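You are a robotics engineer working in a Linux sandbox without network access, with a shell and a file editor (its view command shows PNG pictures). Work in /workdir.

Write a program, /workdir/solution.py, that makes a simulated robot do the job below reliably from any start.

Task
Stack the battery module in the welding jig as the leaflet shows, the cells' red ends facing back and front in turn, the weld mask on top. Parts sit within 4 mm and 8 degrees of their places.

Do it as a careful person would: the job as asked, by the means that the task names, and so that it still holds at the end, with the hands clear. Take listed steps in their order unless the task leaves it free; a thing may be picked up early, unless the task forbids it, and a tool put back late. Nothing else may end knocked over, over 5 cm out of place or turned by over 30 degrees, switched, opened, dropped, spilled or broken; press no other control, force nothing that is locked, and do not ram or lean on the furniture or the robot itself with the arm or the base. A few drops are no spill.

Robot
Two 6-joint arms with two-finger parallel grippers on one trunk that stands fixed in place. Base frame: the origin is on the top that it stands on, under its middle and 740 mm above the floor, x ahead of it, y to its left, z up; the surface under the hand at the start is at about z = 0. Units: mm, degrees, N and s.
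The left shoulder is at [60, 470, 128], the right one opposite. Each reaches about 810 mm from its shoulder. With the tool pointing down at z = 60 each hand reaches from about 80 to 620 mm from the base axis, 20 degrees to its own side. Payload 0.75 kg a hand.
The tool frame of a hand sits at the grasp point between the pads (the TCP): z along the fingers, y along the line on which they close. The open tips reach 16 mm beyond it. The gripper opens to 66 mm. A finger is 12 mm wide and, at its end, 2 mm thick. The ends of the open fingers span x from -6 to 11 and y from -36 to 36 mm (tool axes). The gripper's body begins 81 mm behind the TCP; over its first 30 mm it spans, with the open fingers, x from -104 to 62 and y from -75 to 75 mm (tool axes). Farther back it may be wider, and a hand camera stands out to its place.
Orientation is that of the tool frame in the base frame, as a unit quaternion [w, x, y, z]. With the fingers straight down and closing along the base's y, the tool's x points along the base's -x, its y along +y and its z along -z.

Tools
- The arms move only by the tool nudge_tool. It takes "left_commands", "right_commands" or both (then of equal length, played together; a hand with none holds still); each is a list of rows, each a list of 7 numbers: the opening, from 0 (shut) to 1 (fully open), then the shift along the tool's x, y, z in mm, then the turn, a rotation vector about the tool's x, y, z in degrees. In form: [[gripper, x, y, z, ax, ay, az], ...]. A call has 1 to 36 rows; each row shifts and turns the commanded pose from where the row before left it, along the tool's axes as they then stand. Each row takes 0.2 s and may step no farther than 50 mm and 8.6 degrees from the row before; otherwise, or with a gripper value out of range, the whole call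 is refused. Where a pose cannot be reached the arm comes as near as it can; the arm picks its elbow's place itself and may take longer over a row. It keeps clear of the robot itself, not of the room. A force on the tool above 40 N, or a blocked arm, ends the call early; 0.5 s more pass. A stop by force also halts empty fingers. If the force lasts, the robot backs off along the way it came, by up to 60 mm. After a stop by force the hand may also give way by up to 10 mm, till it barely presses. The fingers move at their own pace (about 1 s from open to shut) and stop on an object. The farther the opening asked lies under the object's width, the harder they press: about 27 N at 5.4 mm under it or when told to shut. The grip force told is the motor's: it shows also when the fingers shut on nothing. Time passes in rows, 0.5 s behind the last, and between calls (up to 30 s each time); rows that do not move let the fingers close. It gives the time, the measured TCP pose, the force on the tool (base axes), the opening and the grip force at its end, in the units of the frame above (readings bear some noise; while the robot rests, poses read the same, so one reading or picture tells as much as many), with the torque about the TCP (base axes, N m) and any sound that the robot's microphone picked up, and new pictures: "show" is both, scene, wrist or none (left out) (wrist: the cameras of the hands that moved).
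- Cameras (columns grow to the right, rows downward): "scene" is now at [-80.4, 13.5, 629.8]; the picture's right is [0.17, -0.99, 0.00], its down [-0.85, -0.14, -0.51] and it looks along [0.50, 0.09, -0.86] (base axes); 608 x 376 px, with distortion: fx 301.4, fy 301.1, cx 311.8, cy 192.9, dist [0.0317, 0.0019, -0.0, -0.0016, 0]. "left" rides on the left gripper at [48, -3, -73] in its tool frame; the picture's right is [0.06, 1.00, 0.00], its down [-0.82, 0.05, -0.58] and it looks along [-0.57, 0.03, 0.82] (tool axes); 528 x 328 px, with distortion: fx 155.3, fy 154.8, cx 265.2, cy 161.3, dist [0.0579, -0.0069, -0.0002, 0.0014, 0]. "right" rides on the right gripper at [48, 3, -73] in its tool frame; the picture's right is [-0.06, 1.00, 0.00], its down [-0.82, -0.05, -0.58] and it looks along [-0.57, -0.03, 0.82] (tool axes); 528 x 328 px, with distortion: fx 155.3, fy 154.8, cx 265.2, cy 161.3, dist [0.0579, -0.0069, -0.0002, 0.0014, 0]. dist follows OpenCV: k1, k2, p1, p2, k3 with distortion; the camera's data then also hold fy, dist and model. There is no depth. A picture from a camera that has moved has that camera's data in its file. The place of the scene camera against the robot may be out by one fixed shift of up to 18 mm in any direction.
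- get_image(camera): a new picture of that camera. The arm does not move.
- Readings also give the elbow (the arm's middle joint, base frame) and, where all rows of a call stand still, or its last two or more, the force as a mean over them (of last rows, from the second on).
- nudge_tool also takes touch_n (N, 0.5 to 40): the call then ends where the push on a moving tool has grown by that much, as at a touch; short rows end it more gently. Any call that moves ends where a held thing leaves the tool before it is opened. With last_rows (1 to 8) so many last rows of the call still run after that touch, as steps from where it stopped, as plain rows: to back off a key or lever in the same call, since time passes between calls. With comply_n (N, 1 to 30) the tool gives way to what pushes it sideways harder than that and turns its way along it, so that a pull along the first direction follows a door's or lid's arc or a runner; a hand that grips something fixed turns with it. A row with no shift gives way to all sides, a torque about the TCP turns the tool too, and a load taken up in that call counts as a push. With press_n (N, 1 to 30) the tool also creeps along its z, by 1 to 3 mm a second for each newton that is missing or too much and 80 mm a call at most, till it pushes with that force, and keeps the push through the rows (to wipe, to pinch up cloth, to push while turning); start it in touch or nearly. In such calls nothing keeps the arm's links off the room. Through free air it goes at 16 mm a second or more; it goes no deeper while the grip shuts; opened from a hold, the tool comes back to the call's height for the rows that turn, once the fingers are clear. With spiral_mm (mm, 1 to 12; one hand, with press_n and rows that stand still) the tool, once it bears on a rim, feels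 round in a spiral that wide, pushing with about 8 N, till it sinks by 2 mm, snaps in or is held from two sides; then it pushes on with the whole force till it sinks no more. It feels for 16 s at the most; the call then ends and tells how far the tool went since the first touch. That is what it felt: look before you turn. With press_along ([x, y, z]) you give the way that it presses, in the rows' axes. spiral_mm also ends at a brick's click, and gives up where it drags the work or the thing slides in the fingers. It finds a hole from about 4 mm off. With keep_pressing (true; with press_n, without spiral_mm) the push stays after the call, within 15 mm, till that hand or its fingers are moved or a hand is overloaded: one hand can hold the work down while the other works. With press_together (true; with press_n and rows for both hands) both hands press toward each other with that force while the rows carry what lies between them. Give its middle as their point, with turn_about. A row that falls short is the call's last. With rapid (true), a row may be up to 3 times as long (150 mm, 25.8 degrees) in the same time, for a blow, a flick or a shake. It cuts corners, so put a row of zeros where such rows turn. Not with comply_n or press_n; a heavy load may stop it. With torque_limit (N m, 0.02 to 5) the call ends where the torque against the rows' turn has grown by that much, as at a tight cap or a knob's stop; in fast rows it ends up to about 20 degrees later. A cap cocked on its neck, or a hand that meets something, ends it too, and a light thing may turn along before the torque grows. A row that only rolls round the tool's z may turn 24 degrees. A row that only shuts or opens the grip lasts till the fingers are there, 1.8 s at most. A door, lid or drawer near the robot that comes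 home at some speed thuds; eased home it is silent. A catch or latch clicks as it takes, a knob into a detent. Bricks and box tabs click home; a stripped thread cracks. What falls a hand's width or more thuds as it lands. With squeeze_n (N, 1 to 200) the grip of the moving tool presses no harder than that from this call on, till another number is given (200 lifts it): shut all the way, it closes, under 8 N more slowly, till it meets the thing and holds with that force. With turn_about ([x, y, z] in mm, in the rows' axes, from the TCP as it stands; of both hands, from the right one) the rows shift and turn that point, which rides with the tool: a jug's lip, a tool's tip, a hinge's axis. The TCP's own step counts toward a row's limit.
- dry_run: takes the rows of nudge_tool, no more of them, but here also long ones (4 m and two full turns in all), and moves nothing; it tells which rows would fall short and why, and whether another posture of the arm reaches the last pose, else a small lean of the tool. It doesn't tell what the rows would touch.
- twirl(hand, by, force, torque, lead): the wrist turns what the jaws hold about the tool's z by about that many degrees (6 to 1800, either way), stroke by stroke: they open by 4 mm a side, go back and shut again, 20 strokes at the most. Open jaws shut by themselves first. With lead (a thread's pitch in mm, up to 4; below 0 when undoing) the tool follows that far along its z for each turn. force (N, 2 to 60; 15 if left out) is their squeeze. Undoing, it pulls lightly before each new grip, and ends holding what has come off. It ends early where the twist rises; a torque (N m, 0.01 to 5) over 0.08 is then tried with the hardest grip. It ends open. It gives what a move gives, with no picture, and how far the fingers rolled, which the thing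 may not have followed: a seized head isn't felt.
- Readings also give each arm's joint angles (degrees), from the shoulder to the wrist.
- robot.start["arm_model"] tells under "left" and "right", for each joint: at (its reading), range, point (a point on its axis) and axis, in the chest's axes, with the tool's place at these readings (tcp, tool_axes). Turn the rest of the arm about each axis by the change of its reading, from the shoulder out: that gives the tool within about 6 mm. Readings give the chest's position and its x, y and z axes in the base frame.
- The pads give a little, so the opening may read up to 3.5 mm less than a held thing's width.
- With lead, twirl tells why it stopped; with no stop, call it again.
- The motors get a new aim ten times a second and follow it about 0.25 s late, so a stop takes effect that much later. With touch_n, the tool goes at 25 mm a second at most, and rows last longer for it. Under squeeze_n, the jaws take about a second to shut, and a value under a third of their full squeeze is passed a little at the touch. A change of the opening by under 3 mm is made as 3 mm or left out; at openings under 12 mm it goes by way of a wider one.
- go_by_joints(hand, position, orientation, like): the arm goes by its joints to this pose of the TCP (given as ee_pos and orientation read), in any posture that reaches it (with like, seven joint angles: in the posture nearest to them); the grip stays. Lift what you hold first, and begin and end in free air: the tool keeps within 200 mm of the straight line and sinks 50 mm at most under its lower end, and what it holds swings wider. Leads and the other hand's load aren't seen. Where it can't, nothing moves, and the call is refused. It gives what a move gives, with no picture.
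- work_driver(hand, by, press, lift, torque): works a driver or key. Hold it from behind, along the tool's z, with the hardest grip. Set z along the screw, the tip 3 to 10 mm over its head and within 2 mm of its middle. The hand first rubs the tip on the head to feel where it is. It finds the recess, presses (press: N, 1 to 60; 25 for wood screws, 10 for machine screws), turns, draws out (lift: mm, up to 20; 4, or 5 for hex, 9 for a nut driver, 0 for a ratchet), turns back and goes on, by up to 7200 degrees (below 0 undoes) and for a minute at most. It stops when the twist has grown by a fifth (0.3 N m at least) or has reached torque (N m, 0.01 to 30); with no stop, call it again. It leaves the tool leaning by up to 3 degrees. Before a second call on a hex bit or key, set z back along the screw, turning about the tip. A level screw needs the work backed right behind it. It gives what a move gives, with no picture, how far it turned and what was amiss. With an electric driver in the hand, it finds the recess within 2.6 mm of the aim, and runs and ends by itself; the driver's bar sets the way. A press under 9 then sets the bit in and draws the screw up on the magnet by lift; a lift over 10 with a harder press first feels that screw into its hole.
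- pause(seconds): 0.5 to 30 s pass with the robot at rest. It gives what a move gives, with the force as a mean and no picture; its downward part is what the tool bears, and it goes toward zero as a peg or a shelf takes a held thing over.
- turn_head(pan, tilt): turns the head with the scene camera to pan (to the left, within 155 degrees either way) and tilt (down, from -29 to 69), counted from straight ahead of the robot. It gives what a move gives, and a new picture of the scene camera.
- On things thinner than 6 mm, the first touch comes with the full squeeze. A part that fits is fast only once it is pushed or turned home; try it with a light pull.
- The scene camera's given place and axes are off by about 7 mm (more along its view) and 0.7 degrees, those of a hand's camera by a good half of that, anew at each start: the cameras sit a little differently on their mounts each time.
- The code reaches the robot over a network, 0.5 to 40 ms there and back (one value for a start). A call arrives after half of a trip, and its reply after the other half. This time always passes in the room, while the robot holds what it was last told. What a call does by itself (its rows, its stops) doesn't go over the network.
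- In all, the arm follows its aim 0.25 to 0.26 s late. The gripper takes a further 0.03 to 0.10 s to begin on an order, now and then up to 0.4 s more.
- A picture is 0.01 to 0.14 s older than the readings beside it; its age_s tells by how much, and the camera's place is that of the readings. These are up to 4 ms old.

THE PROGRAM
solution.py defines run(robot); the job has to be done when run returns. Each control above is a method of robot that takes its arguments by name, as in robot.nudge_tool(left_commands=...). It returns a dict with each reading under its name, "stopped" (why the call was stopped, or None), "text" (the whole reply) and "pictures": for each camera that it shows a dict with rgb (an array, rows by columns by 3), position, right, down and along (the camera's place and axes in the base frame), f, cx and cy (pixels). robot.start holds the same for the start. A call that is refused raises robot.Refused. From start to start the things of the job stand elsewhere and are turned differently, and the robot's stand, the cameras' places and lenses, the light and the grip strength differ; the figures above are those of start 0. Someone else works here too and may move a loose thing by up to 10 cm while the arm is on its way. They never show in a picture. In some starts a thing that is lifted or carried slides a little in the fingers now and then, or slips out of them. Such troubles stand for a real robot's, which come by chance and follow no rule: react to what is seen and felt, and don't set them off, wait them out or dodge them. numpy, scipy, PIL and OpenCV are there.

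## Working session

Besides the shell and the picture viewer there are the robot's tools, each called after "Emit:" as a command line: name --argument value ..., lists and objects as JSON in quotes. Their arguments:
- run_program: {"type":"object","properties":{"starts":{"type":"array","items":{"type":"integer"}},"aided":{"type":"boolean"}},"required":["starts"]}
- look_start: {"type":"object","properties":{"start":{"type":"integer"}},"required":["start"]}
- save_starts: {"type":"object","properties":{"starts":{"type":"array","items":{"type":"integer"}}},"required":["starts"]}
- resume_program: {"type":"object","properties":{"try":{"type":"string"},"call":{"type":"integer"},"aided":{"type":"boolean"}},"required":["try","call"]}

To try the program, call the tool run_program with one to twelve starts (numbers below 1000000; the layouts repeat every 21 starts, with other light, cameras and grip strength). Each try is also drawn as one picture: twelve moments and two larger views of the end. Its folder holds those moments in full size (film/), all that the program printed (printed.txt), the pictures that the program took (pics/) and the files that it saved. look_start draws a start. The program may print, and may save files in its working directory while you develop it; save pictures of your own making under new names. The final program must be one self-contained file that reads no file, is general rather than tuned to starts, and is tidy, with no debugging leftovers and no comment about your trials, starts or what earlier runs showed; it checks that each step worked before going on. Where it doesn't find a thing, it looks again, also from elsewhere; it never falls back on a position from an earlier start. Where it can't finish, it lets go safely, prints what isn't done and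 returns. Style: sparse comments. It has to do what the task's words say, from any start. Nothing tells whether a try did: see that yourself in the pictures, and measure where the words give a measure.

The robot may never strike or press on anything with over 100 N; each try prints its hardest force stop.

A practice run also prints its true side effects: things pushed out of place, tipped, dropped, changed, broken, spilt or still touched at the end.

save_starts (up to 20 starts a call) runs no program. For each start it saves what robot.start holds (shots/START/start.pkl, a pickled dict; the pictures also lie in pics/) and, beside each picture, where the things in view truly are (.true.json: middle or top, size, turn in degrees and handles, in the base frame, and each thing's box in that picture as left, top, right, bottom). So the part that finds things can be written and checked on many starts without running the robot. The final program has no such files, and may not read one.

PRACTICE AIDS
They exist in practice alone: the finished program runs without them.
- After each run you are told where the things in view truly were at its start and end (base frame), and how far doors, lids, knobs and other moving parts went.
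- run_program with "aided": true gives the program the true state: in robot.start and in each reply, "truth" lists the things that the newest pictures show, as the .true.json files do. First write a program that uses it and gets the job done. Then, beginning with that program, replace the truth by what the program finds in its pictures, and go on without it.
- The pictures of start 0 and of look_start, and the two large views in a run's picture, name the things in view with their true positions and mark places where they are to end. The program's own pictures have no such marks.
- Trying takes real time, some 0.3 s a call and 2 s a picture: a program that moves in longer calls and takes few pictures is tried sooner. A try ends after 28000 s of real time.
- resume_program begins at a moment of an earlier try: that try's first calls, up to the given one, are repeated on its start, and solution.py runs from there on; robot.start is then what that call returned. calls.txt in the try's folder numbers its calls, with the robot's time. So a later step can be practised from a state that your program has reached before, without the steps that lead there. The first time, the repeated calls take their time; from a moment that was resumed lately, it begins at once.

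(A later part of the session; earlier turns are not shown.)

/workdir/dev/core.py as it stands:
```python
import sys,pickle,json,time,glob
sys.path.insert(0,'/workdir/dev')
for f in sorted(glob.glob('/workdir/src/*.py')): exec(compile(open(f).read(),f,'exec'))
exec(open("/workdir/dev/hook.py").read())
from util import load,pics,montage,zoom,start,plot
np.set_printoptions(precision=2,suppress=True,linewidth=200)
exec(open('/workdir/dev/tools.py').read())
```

Emit:
run_program --starts '[157,158,159,160,161,162,163,164,165,166,167,168]'

```text
start 157: the program ran to its end; ended at 1428 s after 1052 calls; force stops 0; side effects: none; picture: runs/052_start157/film.png
truly, at the start (base frame, mm): small battery cell middle [312.0, 336.0, 65.0], turned -81.0 degrees; small battery cell middle [323.0, 275.0, 65.0], turned -81.0 degrees; small battery cell middle [333.0, 214.0, 65.0], turned -81.0 degrees; small battery cell middle [415.0, 353.0, 65.0], turned -81.0 degrees; small battery cell middle [425.0, 292.0, 65.0], turned -81.0 degrees; small battery cell middle [435.0, 231.0, 65.0], turned -81.0 degrees; insulating plate middle [390.0, -199.0, 57.0], turned -87.0 degrees; insulating plate middle [392.0, -235.0, 57.0], turned -87.0 degrees; insulating plate middle [393.0, -271.0, 57.0], turned -87.0 degrees; insulating plate middle [395.0, -307.0, 57.0], turned -87.0 degrees; insulating plate middle [397.0, -343.0, 57.0], turned -87.0 degrees; link carrier middle [189.0, -308.0, 7.0], turned -10.0 degrees; cell link middle [364.0, 52.0, 8.0], turned -104.0 degrees; cell link middle [86.0, -169.0, 8.0], turned 58.0 degrees; cell link middle [426.0, 65.0, 8.0], turned -35.0 degrees; cell link middle [433.0, -463.0, 8.0], turned 40.0 degrees
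truly, at the end (base frame, mm): small battery cell middle [248.0, 50.0, 72.0], turned -90.0 degrees; small battery cell middle [248.0, -14.0, 72.0], turned -90.0 degrees; small battery cell middle [248.0, -78.0, 72.0], turned -90.0 degrees; small battery cell middle [248.0, 18.0, 72.0], turned 90.0 degrees; small battery cell middle [248.0, -45.0, 72.0], turned 90.0 degrees; small battery cell middle [248.0, -110.0, 72.0], turned 90.0 degrees; insulating plate middle [249.0, -94.0, 63.0], turned -90.0 degrees; insulating plate middle [248.0, -62.0, 63.0], turned -90.0 degrees; link carrier middle [248.0, -29.0, 127.0], turned -90.0 degrees; cell link middle [229.0, 3.0, 132.0], turned 90.0 degrees; cell link middle [266.0, -94.0, 132.0], turned 90.0 degrees; cell link middle [230.0, -62.0, 132.0], turned -90.0 degrees; black end lug middle [229.0, 67.0, 132.0], turned -90.0 degrees; red end lug middle [230.0, -127.0, 132.0], turned 90.0 degrees; weld mask middle [248.0, -30.0, 148.0], turned -90.0 degrees; foam cell tray middle [373.0, 286.0, 11.0], turned -81.0 degrees

start 158: the program ran to its end; ended at 1626 s after 1077 calls; force stops 0; side effects: none; picture: runs/052_start158/film.png
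truly, at the start (base frame, mm): small battery cell middle [319.0, 343.0, 65.0], turned -86.0 degrees; small battery cell middle [324.0, 281.0, 65.0], turned -86.0 degrees; small battery cell middle [328.0, 220.0, 65.0], turned -86.0 degrees; small battery cell middle [423.0, 351.0, 65.0], turned -86.0 degrees; small battery cell middle [428.0, 289.0, 65.0], turned -86.0 degrees; small battery cell middle [432.0, 227.0, 65.0], turned -86.0 degrees; insulating plate middle [409.0, -234.0, 57.0], turned -92.0 degrees; insulating plate middle [408.0, -270.0, 57.0], turned -92.0 degrees; insulating plate middle [406.0, -306.0, 57.0], turned -92.0 degrees; insulating plate middle [405.0, -342.0, 57.0], turned -92.0 degrees; insulating plate middle [404.0, -378.0, 57.0], turned -92.0 degrees; link carrier middle [272.0, -459.0, 7.0], turned 88.0 degrees; cell link middle [336.0, -30.0, 8.0], turned 105.0 degrees; cell link middle [373.0, -154.0, 8.0], turned 58.0 degrees; cell link middle [396.0, -478.0, 8.0], turned 27.0 degrees; cell link middle [483.0, -282.0, 8.0], turned -78.0 degrees
truly, at the end (base frame, mm): small battery cell middle [248.0, 50.0, 72.0], turned -90.0 degrees; small battery cell middle [248.0, -14.0, 72.0], turned -90.0 degrees; small battery cell middle [248.0, -78.0, 72.0], turned -90.0 degrees; small battery cell middle [248.0, 19.0, 72.0], turned 90.0 degrees; small battery cell middle [248.0, -46.0, 72.0], turned 91.0 degrees; small battery cell middle [248.0, -110.0, 72.0], turned 90.0 degrees; insulating plate middle [248.0, -94.0, 63.0], turned 90.0 degrees; insulating plate middle [248.0, -62.0, 63.0], turned 90.0 degrees; insulating plate middle [248.0, -30.0, 63.0], turned 90.0 degrees; insulating plate middle [248.0, 2.0, 63.0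], turned 90.0 degrees; insulating plate middle [248.0, 34.0, 63.0], turned 90.0 degrees; link carrier middle [248.0, -29.0, 127.0], turned -90.0 degrees; cell link middle [231.0, 4.0, 132.0], turned 90.0 degrees; cell link middle [265.0, -94.0, 132.0], turned 90.0 degrees; cell link middle [231.0, -61.0, 132.0], turned -89.0 degrees; black end lug middle [231.0, 67.0, 132.0], turned -90.0 degrees
Trying again, because the left arm stopped: stopped in row 14 (left hand): the held thing left the tool; the commanded pose is now the measured one.

start 159: the program ran to its end; ended at 1734 s after 3226 calls; force stops 0; side effects: none; picture: runs/052_start159/film.png
truly, at the start (base frame, mm): small battery cell middle [337.0, 312.0, 65.0], turned -91.0 degrees; small battery cell middle [336.0, 250.0, 65.0], turned -91.0 degrees; small battery cell middle [335.0, 188.0, 65.0], turned -91.0 degrees; small battery cell middle [441.0, 311.0, 65.0], turned -91.0 degrees; small battery cell middle [440.0, 249.0, 65.0], turned -91.0 degrees; small battery cell middle [439.0, 187.0, 65.0], turned -91.0 degrees; insulating plate middle [366.0, -181.0, 57.0], turned -85.0 degrees; insulating plate middle [369.0, -217.0, 57.0], turned -85.0 degrees; insulating plate middle [372.0, -253.0, 57.0], turned -85.0 degrees; insulating plate middle [375.0, -289.0, 57.0], turned -85.0 degrees; insulating plate middle [378.0, -325.0, 57.0], turned -85.0 degrees; link carrier middle [63.0, -252.0, 7.0], turned 117.0 degrees; cell link middle [355.0, -432.0, 8.0], turned 165.0 degrees; cell link middle [464.0, -411.0, 8.0], turned 176.0 degrees; cell link middle [457.0, -117.0, 8.0], turned -121.0 degrees; cell link middle [357.0, -66.0, 8.0], turned -157.0 degrees
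truly, at the end (base frame, mm): small battery cell middle [248.0, 51.0, 72.0], turned -90.0 degrees; small battery cell middle [248.0, -14.0, 72.0], turned -90.0 degrees; small battery cell middle [248.0, -78.0, 72.0], turned -90.0 degrees; small battery cell middle [248.0, 19.0, 72.0], turned 90.0 degrees; small battery cell middle [248.0, -45.0, 72.0], turned 90.0 degrees; small battery cell middle [248.0, -110.0, 72.0], turned 90.0 degrees; insulating plate middle [248.0, -94.0, 63.0], turned -90.0 degrees; insulating plate middle [249.0, -62.0, 63.0], turned -90.0 degrees; insulating plate middle [249.0, -30.0, 63.0], turned -90.0 degrees; insulating plate middle [248.0, 2.0, 63.0], turned -90.0 degrees; insulating plate middle [248.0, 35.0, 63.0], turned 90.0 degrees; link carrier middle [248.0, -30.0, 127.0], turned -90.0 degrees; cell link middle [231.0, 3.0, 132.0], turned -90.0 degrees; cell link middle [231.0, -61.0, 132.0], turned 90.0 degrees; cell link middle [267.0, 36.0, 132.0], turned 90.0 degrees; black end lug middle [230.0, 66.0, 132.0], turned -90.0 degrees
Trying again, because the cell slipped out.
Trying again, because the left arm stopped: left hand out of reach, approached as far as the arm can.
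Trying again, because the left arm stopped: left hand out of reach, approached as far as the arm can.
Trying again, because there is no clear way.
Trying again, because the left arm stopped: left hand out of reach, approached as far as the arm can.

start 160: the program ran to its end; ended at 1672 s after 1168 calls; force stops 0; side effects: none; picture: runs/052_start160/film.png
truly, at the start (base frame, mm): small battery cell middle [332.0, 412.0, 65.0], turned -92.0 degrees; small battery cell middle [329.0, 351.0, 65.0], turned -92.0 degrees; small battery cell middle [327.0, 289.0, 65.0], turned -92.0 degrees; small battery cell middle [435.0, 408.0, 65.0], turned -92.0 degrees; small battery cell middle [433.0, 346.0, 65.0], turned -92.0 degrees; small battery cell middle [431.0, 285.0, 65.0], turned -92.0 degrees; insulating plate middle [291.0, -166.0, 57.0], turned -72.0 degrees; insulating plate middle [302.0, -200.0, 57.0], turned -72.0 degrees; insulating plate middle [314.0, -234.0, 57.0], turned -72.0 degrees; insulating plate middle [325.0, -269.0, 57.0], turned -72.0 degrees; insulating plate middle [336.0, -303.0, 57.0], turned -72.0 degrees; link carrier middle [66.0, -233.0, 7.0], turned 76.0 degrees; cell link middle [392.0, 172.0, 8.0], turned 90.0 degrees; cell link middle [434.0, -344.0, 8.0], turned -155.0 degrees; cell link middle [430.0, 115.0, 8.0], turned 20.0 degrees; cell link middle [354.0, -42.0, 8.0], turned 31.0 degrees
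truly, at the end (base frame, mm): small battery cell middle [248.0, 151.0, 72.0], turned -90.0 degrees; small battery cell middle [248.0, 86.0, 72.0], turned -90.0 degrees; small battery cell middle [248.0, 22.0, 72.0], turned -90.0 degrees; small battery cell middle [248.0, 118.0, 72.0], turned 90.0 degrees; small battery cell middle [248.0, 55.0, 72.0], turned 90.0 degrees; small battery cell middle [249.0, -11.0, 72.0], turned 90.0 degrees; insulating plate middle [248.0, 38.0, 63.0], turned 90.0 degrees; insulating plate middle [248.0, 70.0, 63.0], turned -90.0 degrees; insulating plate middle [247.0, 102.0, 63.0], turned -90.0 degrees; insulating plate middle [248.0, 134.0, 63.0], turned -90.0 degrees; link carrier middle [248.0, 71.0, 127.0], turned -90.0 degrees; cell link middle [229.0, 39.0, 132.0], turned -90.0 degrees; cell link middle [230.0, 102.0, 132.0], turned -90.0 degrees; cell link middle [267.0, 6.0, 132.0], turned 90.0 degrees; black end lug middle [229.0, 168.0, 132.0], turned -90.0 degrees; red end lug middle [230.0, -27.0, 132.0], turned 90.0 degrees

start 161: the program ran to its end; ended at 1582 s after 1177 calls; force stops 0; side effects: none; picture: runs/052_start161/film.png
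truly, at the start (base frame, mm): small battery cell middle [290.0, 382.0, 65.0], turned -92.0 degrees; small battery cell middle [288.0, 320.0, 65.0], turned -92.0 degrees; small battery cell middle [286.0, 258.0, 65.0], turned -92.0 degrees; small battery cell middle [394.0, 379.0, 65.0], turned -92.0 degrees; small battery cell middle [392.0, 317.0, 65.0], turned -92.0 degrees; small battery cell middle [390.0, 255.0, 65.0], turned -92.0 degrees; insulating plate middle [408.0, -261.0, 57.0], turned -97.0 degrees; insulating plate middle [403.0, -297.0, 57.0], turned -97.0 degrees; insulating plate middle [398.0, -332.0, 57.0], turned -97.0 degrees; insulating plate middle [394.0, -368.0, 57.0], turned -97.0 degrees; insulating plate middle [389.0, -404.0, 57.0], turned -97.0 degrees; link carrier middle [231.0, -323.0, 7.0], turned -91.0 degrees; cell link middle [56.0, -179.0, 8.0], turned -104.0 degrees; cell link middle [305.0, -259.0, 8.0], turned -81.0 degrees; cell link middle [382.0, -22.0, 8.0], turned 81.0 degrees; cell link middle [86.0, -309.0, 8.0], turned -119.0 degrees
truly, at the end (base frame, mm): small battery cell middle [248.0, 50.0, 72.0], turned -90.0 degrees; small battery cell middle [249.0, -15.0, 72.0], turned -90.0 degrees; small battery cell middle [248.0, -79.0, 72.0], turned -90.0 degrees; small battery cell middle [248.0, 18.0, 72.0], turned 90.0 degrees; small battery cell middle [248.0, -46.0, 72.0], turned 90.0 degrees; small battery cell middle [248.0, -111.0, 72.0], turned 90.0 degrees; insulating plate middle [248.0, -94.0, 63.0], turned 90.0 degrees; insulating plate middle [249.0, -63.0, 63.0], turned 90.0 degrees; insulating plate middle [248.0, 2.0, 63.0], turned 90.0 degrees; insulating plate middle [247.0, 34.0, 63.0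], turned -90.0 degrees; link carrier middle [248.0, -30.0, 127.0], turned -90.0 degrees; cell link middle [266.0, -30.0, 132.0], turned 90.0 degrees; cell link middle [230.0, -63.0, 132.0], turned 90.0 degrees; cell link middle [231.0, 2.0, 132.0], turned 90.0 degrees; black end lug middle [231.0, 66.0, 132.0], turned -90.0 degrees; red end lug middle [231.0, -127.0, 132.0], turned -90.0 degrees

start 162: the program ran to its end; ended at 1573 s after 1166 calls; force stops 0; side effects: none; picture: runs/052_start162/film.png
truly, at the start (base frame, mm): small battery cell middle [326.0, 315.0, 65.0], turned -93.0 degrees; small battery cell middle [322.0, 253.0, 65.0], turned -93.0 degrees; small battery cell middle [319.0, 191.0, 65.0], turned -93.0 degrees; small battery cell middle [430.0, 309.0, 65.0], turned -93.0 degrees; small battery cell middle [426.0, 247.0, 65.0], turned -93.0 degrees; small battery cell middle [423.0, 185.0, 65.0], turned -93.0 degrees; insulating plate middle [403.0, -237.0, 57.0], turned -90.0 degrees; insulating plate middle [403.0, -273.0, 57.0], turned -90.0 degrees; insulating plate middle [403.0, -309.0, 57.0], turned -90.0 degrees; insulating plate middle [403.0, -345.0, 57.0], turned -90.0 degrees; insulating plate middle [403.0, -381.0, 57.0], turned -90.0 degrees; link carrier middle [234.0, -326.0, 7.0], turned -78.0 degrees; cell link middle [10.0, -171.0, 8.0], turned -97.0 degrees; cell link middle [489.0, -284.0, 8.0], turned 118.0 degrees; cell link middle [366.0, -45.0, 8.0], turned -103.0 degrees; cell link middle [368.0, -151.0, 8.0], turned -80.0 degrees
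truly, at the end (base frame, mm): small battery cell middle [249.0, 51.0, 72.0], turned -90.0 degrees; small battery cell middle [248.0, -14.0, 72.0], turned -90.0 degrees; small battery cell middle [248.0, -79.0, 72.0], turned -90.0 degrees; small battery cell middle [248.0, 19.0, 72.0], turned 90.0 degrees; small battery cell middle [248.0, -46.0, 72.0], turned 90.0 degrees; small battery cell middle [248.0, -111.0, 72.0], turned 90.0 degrees; insulating plate middle [249.0, -94.0, 63.0], turned -90.0 degrees; insulating plate middle [248.0, -62.0, 63.0], turned -90.0 degrees; insulating plate middle [248.0, 2.0, 63.0], turned -90.0 degrees; link carrier middle [248.0, -30.0, 127.0], turned -90.0 degrees; cell link middle [231.0, -63.0, 132.0], turned -90.0 degrees; cell link middle [230.0, 3.0, 132.0], turned -90.0 degrees; cell link middle [266.0, -31.0, 132.0], turned 90.0 degrees; black end lug middle [231.0, 66.0, 132.0], turned -89.0 degrees; red end lug middle [230.0, -126.0, 132.0], turned -90.0 degrees; weld mask middle [248.0, -29.0, 148.0], turned 90.0 degrees

start 163: the program ran to its end; ended at 1551 s after 1040 calls; force stops 0; side effects: none; picture: runs/052_start163/film.png
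truly, at the start (base frame, mm): small battery cell middle [321.0, 390.0, 65.0], turned -94.0 degrees; small battery cell middle [317.0, 328.0, 65.0], turned -94.0 degrees; small battery cell middle [313.0, 267.0, 65.0], turned -94.0 degrees; small battery cell middle [425.0, 383.0, 65.0], turned -94.0 degrees; small battery cell middle [421.0, 322.0, 65.0], turned -94.0 degrees; small battery cell middle [417.0, 260.0, 65.0], turned -94.0 degrees; insulating plate middle [405.0, -209.0, 57.0], turned -84.0 degrees; insulating plate middle [409.0, -245.0, 57.0], turned -84.0 degrees; insulating plate middle [413.0, -281.0, 57.0], turned -84.0 degrees; insulating plate middle [417.0, -317.0, 57.0], turned -84.0 degrees; insulating plate middle [421.0, -352.0, 57.0], turned -84.0 degrees; link carrier middle [257.0, -304.0, 7.0], turned -102.0 degrees; cell link middle [354.0, 22.0, 8.0], turned -164.0 degrees; cell link middle [355.0, -24.0, 8.0], turned 176.0 degrees; cell link middle [345.0, 131.0, 8.0], turned 34.0 degrees; cell link middle [162.0, -236.0, 8.0], turned -103.0 degrees
truly, at the end (base frame, mm): small battery cell middle [248.0, 100.0, 72.0], turned -90.0 degrees; small battery cell middle [248.0, 37.0, 72.0], turned -90.0 degrees; small battery cell middle [248.0, -29.0, 72.0], turned -90.0 degrees; small battery cell middle [248.0, 69.0, 72.0], turned 90.0 degrees; small battery cell middle [248.0, 4.0, 72.0], turned 90.0 degrees; small battery cell middle [249.0, -61.0, 72.0], turned 90.0 degrees; insulating plate middle [247.0, -44.0, 63.0], turned -90.0 degrees; insulating plate middle [248.0, -12.0, 63.0], turned -90.0 degrees; insulating plate middle [247.0, 20.0, 63.0], turned -90.0 degrees; insulating plate middle [248.0, 52.0, 63.0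], turned 90.0 degrees; insulating plate middle [248.0, 85.0, 63.0], turned -90.0 degrees; link carrier middle [248.0, 21.0, 127.0], turned -90.0 degrees; cell link middle [230.0, -12.0, 132.0], turned 90.0 degrees; cell link middle [230.0, 52.0, 132.0], turned -90.0 degrees; cell link middle [265.0, 21.0, 132.0], turned -90.0 degrees; black end lug middle [230.0, 117.0, 132.0], turned -90.0 degrees

start 164: the program ran to its end; ended at 1804 s after 1308 calls; force stops 0; side effects: none; picture: runs/052_start164/film.png
truly, at the start (base frame, mm): small battery cell middle [309.0, 358.0, 65.0], turned -87.0 degrees; small battery cell middle [312.0, 296.0, 65.0], turned -87.0 degrees; small battery cell middle [315.0, 235.0, 65.0], turned -87.0 degrees; small battery cell middle [413.0, 364.0, 65.0], turned -87.0 degrees; small battery cell middle [416.0, 302.0, 65.0], turned -87.0 degrees; small battery cell middle [419.0, 240.0, 65.0], turned -87.0 degrees; insulating plate middle [383.0, -237.0, 57.0], turned -88.0 degrees; insulating plate middle [384.0, -273.0, 57.0], turned -88.0 degrees; insulating plate middle [385.0, -309.0, 57.0], turned -88.0 degrees; insulating plate middle [386.0, -345.0, 57.0], turned -88.0 degrees; insulating plate middle [388.0, -381.0, 57.0], turned -88.0 degrees; link carrier middle [89.0, -268.0, 7.0], turned -46.0 degrees; cell link middle [460.0, -472.0, 8.0], turned 109.0 degrees; cell link middle [267.0, -440.0, 8.0], turned 129.0 degrees; cell link middle [358.0, -111.0, 8.0], turned -173.0 degrees; cell link middle [434.0, -92.0, 8.0], turned -137.0 degrees
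truly, at the end (base frame, mm): small battery cell middle [248.0, 51.0, 72.0], turned -90.0 degrees; small battery cell middle [248.0, -13.0, 72.0], turned -90.0 degrees; small battery cell middle [248.0, -79.0, 72.0], turned -90.0 degrees; small battery cell middle [248.0, 19.0, 72.0], turned 90.0 degrees; small battery cell middle [248.0, -46.0, 72.0], turned 90.0 degrees; small battery cell middle [248.0, -110.0, 72.0], turned 90.0 degrees; insulating plate middle [249.0, -94.0, 63.0], turned -90.0 degrees; insulating plate middle [247.0, -62.0, 63.0], turned -90.0 degrees; insulating plate middle [249.0, -30.0, 63.0], turned -90.0 degrees; link carrier middle [248.0, -30.0, 127.0], turned -90.0 degrees; cell link middle [231.0, -63.0, 132.0], turned 89.0 degrees; cell link middle [230.0, 3.0, 132.0], turned -90.0 degrees; black end lug middle [230.0, 66.0, 132.0], turned -90.0 degrees; red end lug middle [230.0, -126.0, 132.0], turned 90.0 degrees; weld mask middle [247.0, -30.0, 148.0], turned -90.0 degrees; slotted rack middle [385.0, -310.0, 15.0], turned -88.0 degrees
Trying again, because the black link is not where it should be.

start 165: the program ran to its end; ended at 1611 s after 1130 calls; force stops 0; side effects: none; picture: runs/052_start165/film.png
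truly, at the start (base frame, mm): small battery cell middle [221.0, 327.0, 65.0], turned -83.0 degrees; small battery cell middle [228.0, 265.0, 65.0], turned -83.0 degrees; small battery cell middle [235.0, 204.0, 65.0], turned -83.0 degrees; small battery cell middle [324.0, 339.0, 65.0], turned -83.0 degrees; small battery cell middle [331.0, 278.0, 65.0], turned -83.0 degrees; small battery cell middle [339.0, 216.0, 65.0], turned -83.0 degrees; insulating plate middle [320.0, -244.0, 57.0], turned -92.0 degrees; insulating plate middle [319.0, -280.0, 57.0], turned -92.0 degrees; insulating plate middle [318.0, -316.0, 57.0], turned -92.0 degrees; insulating plate middle [317.0, -352.0, 57.0], turned -92.0 degrees; insulating plate middle [316.0, -388.0, 57.0], turned -92.0 degrees; link carrier middle [10.0, -259.0, 7.0], turned 83.0 degrees; cell link middle [104.0, -285.0, 8.0], turned 119.0 degrees; cell link middle [404.0, -408.0, 8.0], turned 173.0 degrees; cell link middle [341.0, -116.0, 8.0], turned -42.0 degrees; cell link middle [447.0, -328.0, 8.0], turned -1.0 degrees
truly, at the end (base frame, mm): small battery cell middle [148.0, -79.0, 72.0], turned -90.0 degrees; small battery cell middle [148.0, 50.0, 72.0], turned -90.0 degrees; small battery cell middle [148.0, 19.0, 72.0], turned 90.0 degrees; small battery cell middle [148.0, -13.0, 72.0], turned -90.0 degrees; small battery cell middle [148.0, -47.0, 72.0], turned 90.0 degrees; small battery cell middle [149.0, -110.0, 72.0], turned 90.0 degrees; insulating plate middle [149.0, -95.0, 63.0], turned 90.0 degrees; insulating plate middle [149.0, -62.0, 63.0], turned 90.0 degrees; insulating plate middle [148.0, -30.0, 63.0], turned 90.0 degrees; insulating plate middle [147.0, 34.0, 63.0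], turned -90.0 degrees; link carrier middle [148.0, -30.0, 127.0], turned -90.0 degrees; cell link middle [130.0, -62.0, 132.0], turned 90.0 degrees; cell link middle [131.0, 3.0, 132.0], turned 90.0 degrees; black end lug middle [129.0, 66.0, 132.0], turned 90.0 degrees; red end lug middle [129.0, -127.0, 132.0], turned 90.0 degrees; weld mask middle [148.0, -31.0, 148.0], turned -90.0 degrees

start 166: the program ran to its end; ended at 1459 s after 1064 calls; force stops 0; side effects: none; picture: runs/052_start166/film.png
truly, at the start (base frame, mm): small battery cell middle [345.0, 320.0, 65.0], turned -98.0 degrees; small battery cell middle [335.0, 258.0, 65.0], turned -98.0 degrees; small battery cell middle [326.0, 197.0, 65.0], turned -98.0 degrees; small battery cell middle [447.0, 304.0, 65.0], turned -98.0 degrees; small battery cell middle [438.0, 243.0, 65.0], turned -98.0 degrees; small battery cell middle [429.0, 182.0, 65.0], turned -98.0 degrees; insulating plate middle [327.0, -211.0, 57.0], turned -82.0 degrees; insulating plate middle [332.0, -246.0, 57.0], turned -82.0 degrees; insulating plate middle [336.0, -282.0, 57.0], turned -82.0 degrees; insulating plate middle [341.0, -318.0, 57.0], turned -82.0 degrees; insulating plate middle [346.0, -353.0, 57.0], turned -82.0 degrees; link carrier middle [219.0, -345.0, 7.0], turned -92.0 degrees; cell link middle [371.0, -546.0, 8.0], turned 75.0 degrees; cell link middle [431.0, 16.0, 8.0], turned 123.0 degrees; cell link middle [380.0, -25.0, 8.0], turned 112.0 degrees; cell link middle [386.0, -89.0, 8.0], turned 17.0 degrees
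truly, at the end (base frame, mm): small battery cell middle [248.0, 51.0, 72.0], turned -90.0 degrees; small battery cell middle [248.0, -14.0, 72.0], turned -90.0 degrees; small battery cell middle [248.0, -78.0, 72.0], turned -90.0 degrees; small battery cell middle [248.0, 19.0, 72.0], turned 90.0 degrees; small battery cell middle [248.0, -47.0, 72.0], turned 90.0 degrees; small battery cell middle [249.0, -110.0, 72.0], turned 90.0 degrees; insulating plate middle [247.0, -94.0, 63.0], turned -90.0 degrees; insulating plate middle [249.0, -62.0, 63.0], turned -90.0 degrees; insulating plate middle [249.0, -30.0, 63.0], turned -90.0 degrees; insulating plate middle [249.0, 2.0, 63.0], turned -90.0 degrees; insulating plate middle [249.0, 35.0, 63.0], turned 90.0 degrees; link carrier middle [248.0, -30.0, 127.0], turned -90.0 degrees; cell link middle [230.0, -62.0, 132.0], turned -90.0 degrees; cell link middle [231.0, 3.0, 132.0], turned 90.0 degrees; cell link middle [267.0, -93.0, 132.0], turned -90.0 degrees; black end lug middle [229.0, 68.0, 132.0], turned -90.0 degrees

start 167: the program ran to its end; ended at 1676 s after 1216 calls; force stops 0; side effects: none; picture: runs/052_start167/film.png
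truly, at the start (base frame, mm): small battery cell middle [321.0, 436.0, 65.0], turned -87.0 degrees; small battery cell middle [325.0, 374.0, 65.0], turned -87.0 degrees; small battery cell middle [328.0, 312.0, 65.0], turned -87.0 degrees; small battery cell middle [425.0, 441.0, 65.0], turned -87.0 degrees; small battery cell middle [428.0, 380.0, 65.0], turned -87.0 degrees; small battery cell middle [432.0, 318.0, 65.0], turned -87.0 degrees; insulating plate middle [396.0, -112.0, 57.0], turned -85.0 degrees; insulating plate middle [399.0, -148.0, 57.0], turned -85.0 degrees; insulating plate middle [402.0, -184.0, 57.0], turned -85.0 degrees; insulating plate middle [405.0, -220.0, 57.0], turned -85.0 degrees; insulating plate middle [408.0, -256.0, 57.0], turned -85.0 degrees; link carrier middle [161.0, -256.0, 7.0], turned 143.0 degrees; cell link middle [397.0, -38.0, 8.0], turned -55.0 degrees; cell link middle [421.0, -323.0, 8.0], turned 84.0 degrees; cell link middle [338.0, 116.0, 8.0], turned 93.0 degrees; cell link middle [312.0, -179.0, 8.0], turned -120.0 degrees
truly, at the end (base frame, mm): small battery cell middle [248.0, 151.0, 72.0], turned -90.0 degrees; small battery cell middle [248.0, 87.0, 72.0], turned -90.0 degrees; small battery cell middle [248.0, 22.0, 72.0], turned -90.0 degrees; small battery cell middle [248.0, 119.0, 72.0], turned 90.0 degrees; small battery cell middle [249.0, 53.0, 72.0], turned 90.0 degrees; small battery cell middle [248.0, -11.0, 72.0], turned 90.0 degrees; insulating plate middle [247.0, 70.0, 63.0], turned -90.0 degrees; insulating plate middle [248.0, 102.0, 63.0], turned -90.0 degrees; insulating plate middle [248.0, 134.0, 63.0], turned -90.0 degrees; link carrier middle [248.0, 70.0, 127.0],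 turned -90.0 degrees; cell link middle [230.0, 37.0, 132.0], turned 90.0 degrees; cell link middle [231.0, 102.0, 132.0], turned 90.0 degrees; cell link middle [266.0, 4.0, 132.0], turned -89.0 degrees; black end lug middle [230.0, 166.0, 132.0], turned -90.0 degrees; red end lug middle [231.0, -27.0, 132.0], turned -90.0 degrees; weld mask middle [249.0, 70.0, 148.0], turned -90.0 degrees

start 168: the program ran to its end; ended at 1688 s after 1114 calls; force stops 0; side effects: none; picture: runs/052_start168/film.png
truly, at the start (base frame, mm): small battery cell middle [363.0, 453.0, 65.0], turned -88.0 degrees; small battery cell middle [365.0, 391.0, 65.0], turned -88.0 degrees; small battery cell middle [368.0, 329.0, 65.0], turned -88.0 degrees; small battery cell middle [467.0, 457.0, 65.0], turned -88.0 degrees; small battery cell middle [469.0, 395.0, 65.0], turned -88.0 degrees; small battery cell middle [472.0, 333.0, 65.0], turned -88.0 degrees; insulating plate middle [412.0, -143.0, 57.0], turned -92.0 degrees; insulating plate middle [411.0, -179.0, 57.0], turned -92.0 degrees; insulating plate middle [410.0, -215.0, 57.0], turned -92.0 degrees; insulating plate middle [408.0, -251.0, 57.0], turned -92.0 degrees; insulating plate middle [407.0, -287.0, 57.0], turned -92.0 degrees; link carrier middle [169.0, -305.0, 7.0], turned -166.0 degrees; cell link middle [319.0, 43.0, 8.0], turned 73.0 degrees; cell link middle [434.0, 15.0, 8.0], turned -130.0 degrees; cell link middle [259.0, -181.0, 8.0], turned 126.0 degrees; cell link middle [417.0, -82.0, 8.0], turned 140.0 degrees
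truly, at the end (base frame, mm): small battery cell middle [248.0, 151.0, 72.0], turned -90.0 degrees; small battery cell middle [247.0, 87.0, 72.0], turned -90.0 degrees; small battery cell middle [248.0, 22.0, 72.0], turned -90.0 degrees; small battery cell middle [249.0, 118.0, 72.0], turned 90.0 degrees; small battery cell middle [248.0, 55.0, 72.0], turned 90.0 degrees; small battery cell middle [249.0, -11.0, 72.0], turned 90.0 degrees; insulating plate middle [247.0, 37.0, 63.0], turned 90.0 degrees; insulating plate middle [249.0, 70.0, 63.0], turned 90.0 degrees; insulating plate middle [249.0, 102.0, 63.0], turned -90.0 degrees; insulating plate middle [248.0, 134.0, 63.0], turned -90.0 degrees; link carrier middle [248.0, 71.0, 127.0], turned -90.0 degrees; cell link middle [229.0, 102.0, 132.0], turned 90.0 degrees; cell link middle [266.0, 5.0, 132.0], turned 91.0 degrees; cell link middle [230.0, 37.0, 132.0], turned -90.0 degrees; black end lug middle [231.0, 166.0, 132.0], turned -90.0 degrees; red end lug middle [230.0, -26.0, 132.0], turned -90.0 degrees
Trying again, because the left arm stopped: left hand out of reach, approached as far as the arm can.
```

```bash
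cd /workdir; ls runs/052_start157/film; cat dev/t_end.py; python - <<'E'
import cv2,glob,numpy as np
ims=[]
for s in range(157,169):
    f=sorted(glob.glob(f'runs/052_start{s}/film/*.png'))
    im=cv2.imread(f[-1]) if 'end' not in f[-1] else cv2.imread([x for x in f if 'end' not in x][-1])
    h,w=im.shape[:2]
    c=im[int(h*.3):int(h*.78),int(w*.2):int(w*.8)]
    c=cv2.resize(c,(620,int(620*c.shape[0]/c.shape[1])),interpolation=cv2.INTER_CUBIC)
    cv2.putText(c,str(s),(5,22),0,.8,(0,255,255),2);ims.append(c)
cv2.imwrite('pics/end052.png',np.vstack([np.hstack(ims[i:i+3]) for i in range(0,12,3)]));print(h,w,f)
E
```

```text
00_0s.png
01_41s.png
02_82s.png
03_140s.png
04_226s.png
05_359s.png
06_494s.png
07_684s.png
08_843s.png
09_1037s.png
10_1214s.png
11_1428s.png
from core import *
ims=[];lab=[]
for run in sys.argv[1:]:
    L=load(run);call=max(i for i,c in enumerate(L['calls'],1) if 'scene' in c[2]['pictures'])
    fs=sorted(glob.glob(f'/workdir/runs/{run}/film/*.png'));im=cv2.imread(fs[-1])[:,:,::-1]
    h,w=im.shape[:2];ims.append(cv2.resize(im[int(.25*h):int(.97*h),int(.2*w):int(.8*w)],(420,312),interpolation=cv2.INTER_CUBIC));lab.append(run)
montage(ims,4,labels=lab)
400 640 ['runs/052_start168/film/00_0s.png', 'runs/052_start168/film/01_45s.png', 'runs/052_start168/film/02_91s.png', 'runs/052_start168/film/03_158s.png', 'runs/052_start168/film/04_248s.png', 'runs/052_start168/film/05_390s.png', 'runs/052_start168/film/06_597s.png', 'runs/052_start168/film/07_740s.png', 'runs/052_start168/film/08_916s.png', 'runs/052_start168/film/09_1130s.png', 'runs/052_start168/film/10_1388s.png', 'runs/052_start168/film/11_1688s.png']
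```

View /workdir/pics/end052.png

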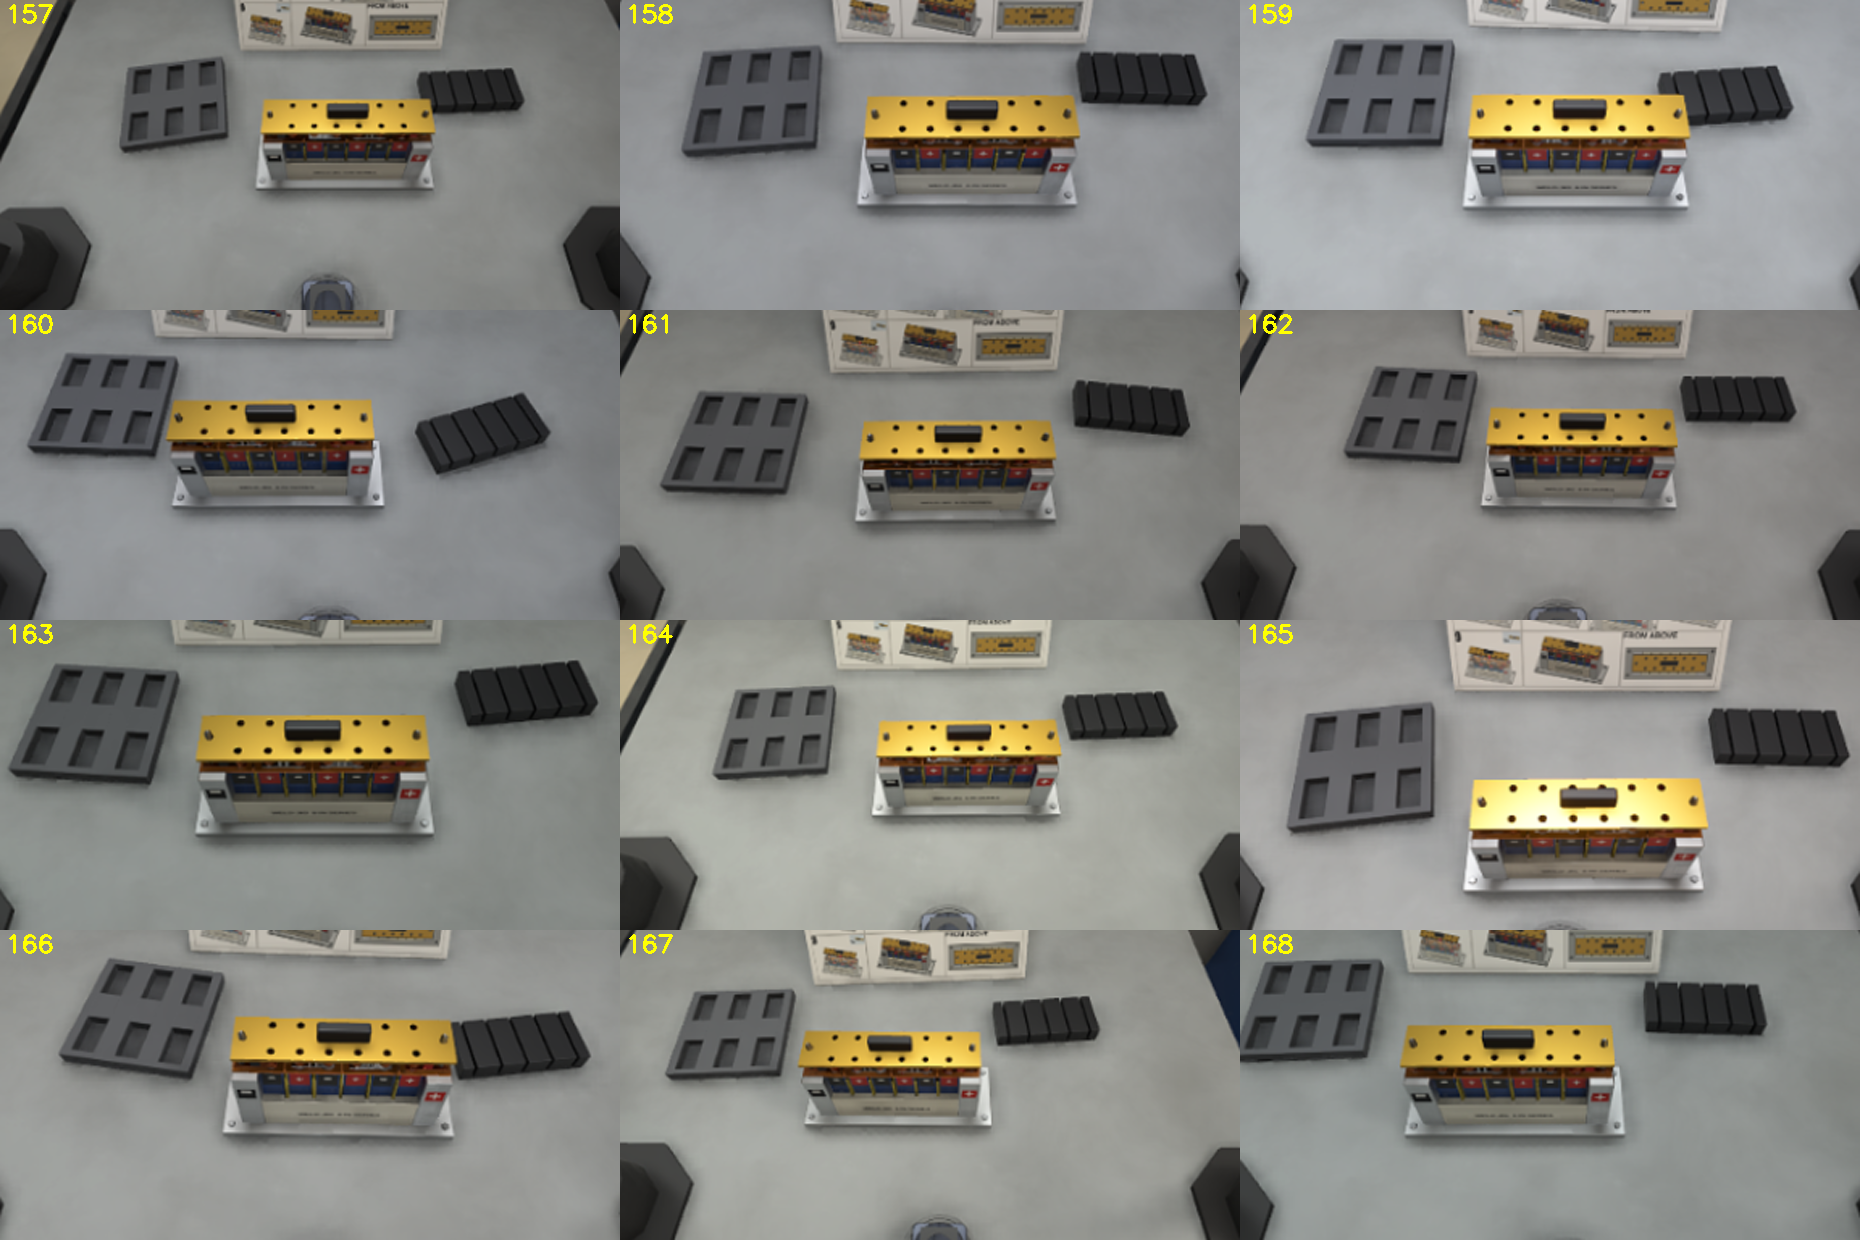

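```bash
cd /workdir; python - <<'E'
import cv2,glob,os,numpy as np,json
ims=[]
for s in range(157,169):
    f=sorted(glob.glob(f'runs/052_start{s}/pics/*.png'),key=lambda p:int(os.path.basename(p).split('_')[0]))
    for p in f[::-1]:
        im=cv2.imread(p);hsv=cv2.cvtColor(im,cv2.COLOR_BGR2HSV);h,sat,v=cv2.split(hsv)
        yel=((h>17)&(h<33)&(sat>120)&(v>110)).mean();ora=((h>5)&(h<16)&(sat>150)&(v>110)).mean()
        if ora>.02 and yel<.035 and 'scene' not in p: break
    c=cv2.resize(im[:230],None,fx=1.2,fy=1.2,interpolation=cv2.INTER_CUBIC)
    cv2.putText(c,f'{s} {os.path.basename(p)[:-4]} /{os.path.basename(f[-1])[:4]}',(5,268),0,.7,(0,255,255),2);ims.append(c)
cv2.imwrite('pics/links052.png',np.vstack([np.hstack(ims[i:i+3]) for i in range(0,12,3)]))
E
cmp solution.py /tmp/final_052.py && cmp solution.py runs/052_start168/solution.py && echo same; grep -nE "open\(|pickle|note\(|#dev|truth|start[0-9]" solution.py; grep -cE "^\s*#" solution.py; sed -n 1,22p solution.py; for s in 158 159 164 168; do awk '{print $4}' runs/052_start$s/calls.txt | sort | uniq -c | tr '\n' ' '; echo; done
```

```text
same
22
"""Stacks the battery module in the welding jig: plates, cells, carrier, links and weld mask.

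Every part is found and followed by fitting a model of its edges to the pictures. The same fits estimate the errors of the
arms' joints and of the cameras, so that each part is lined up with the jig as the hand's camera sees the two."""

import contextlib
import heapq
import itertools
import re

import cv2
import numpy as np
from scipy.spatial.transform import Rotation

RAD = np.pi / 180
UP = np.array([0, 0, 1.0])


# ---------------------------------------------------------------- geometry

def rot(vec):
    return cv2.Rodrigues(np.asarray(vec, float) * RAD)[0]
    209 dry_run     864 nudge_tool       4 turn_head 
   2340 dry_run     882 nudge_tool       4 turn_head 
    326 dry_run     977 nudge_tool       5 turn_head 
    161 dry_run     948 nudge_tool       5 turn_head 
```

View /workdir/pics/links052.png

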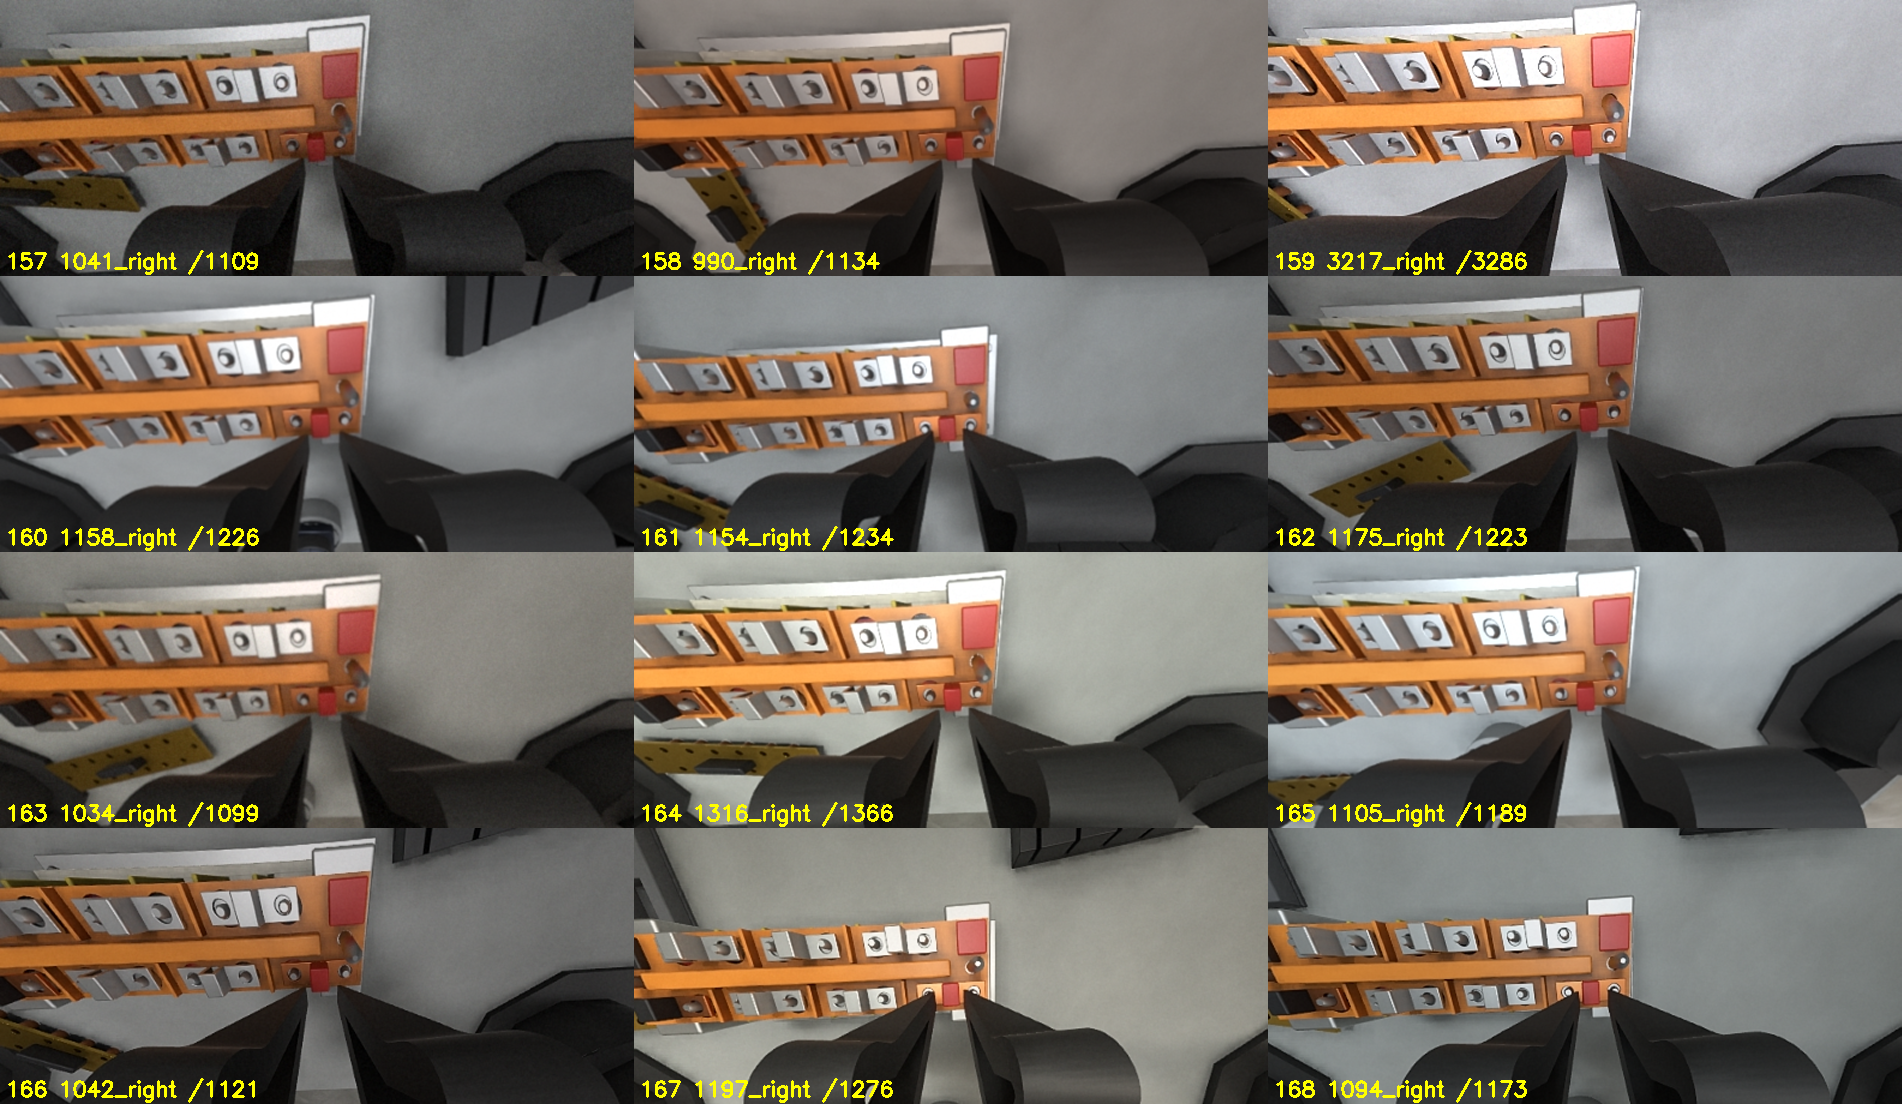

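```bash
cd /workdir; python - <<'E'
import cv2,glob,os,numpy as np
f=sorted(glob.glob('runs/052_start158/pics/*.png'),key=lambda p:int(os.path.basename(p).split('_')[0]))
f=[p for p in f if int(os.path.basename(p).split('_')[0])>990][:12]
ims=[]
for p in f:
    c=cv2.resize(cv2.imread(p),(400,248));cv2.putText(c,os.path.basename(p)[:-4],(5,240),0,.6,(0,255,255),2);ims.append(c)
while len(ims)%4: ims.append(ims[0]*0)
cv2.imwrite('pics/slip158.png',np.vstack([np.hstack(ims[i:i+4]) for i in range(0,len(ims),4)]))
E
```

```text
(no output)
```

View /workdir/pics/slip158.png

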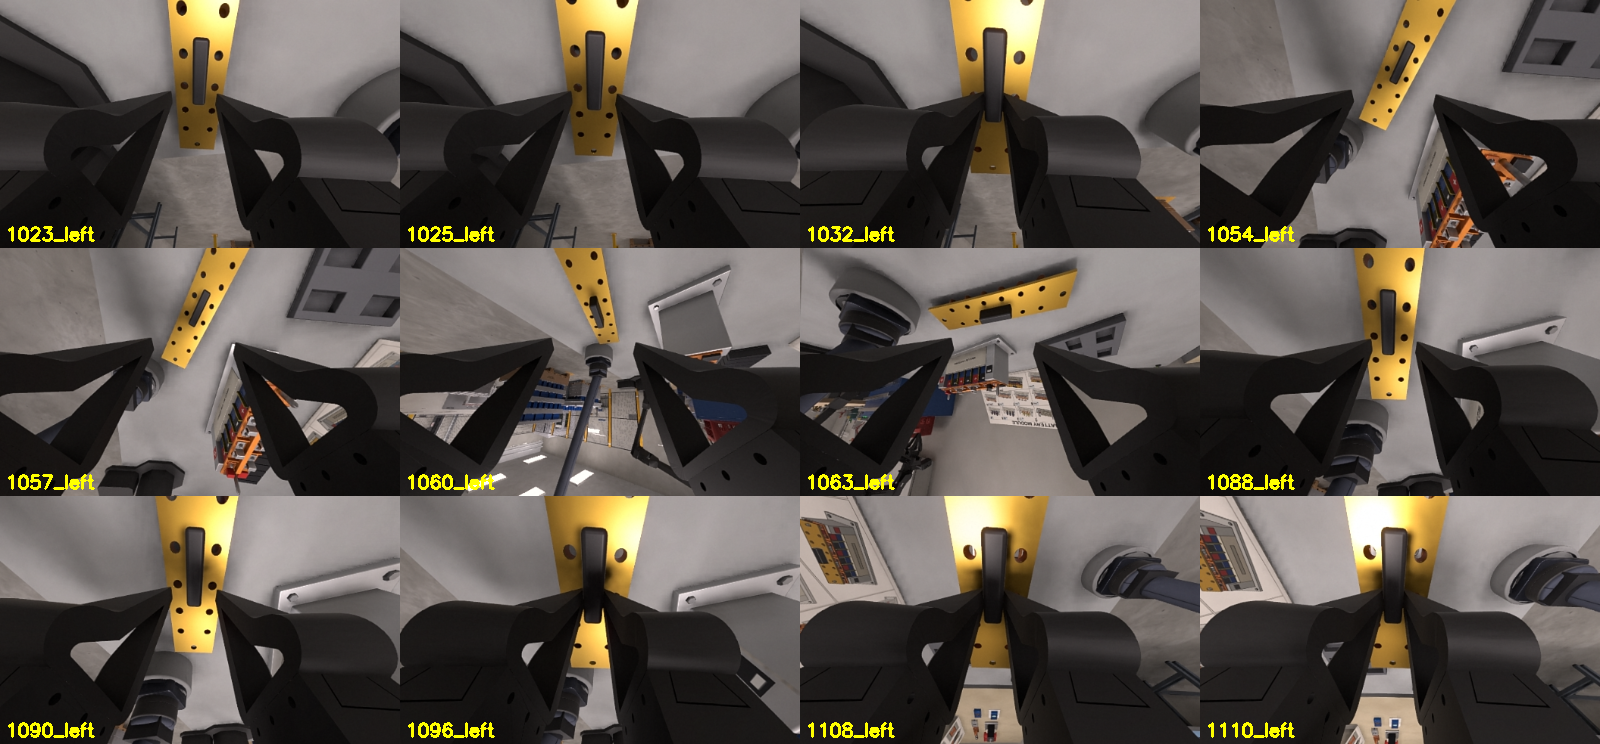

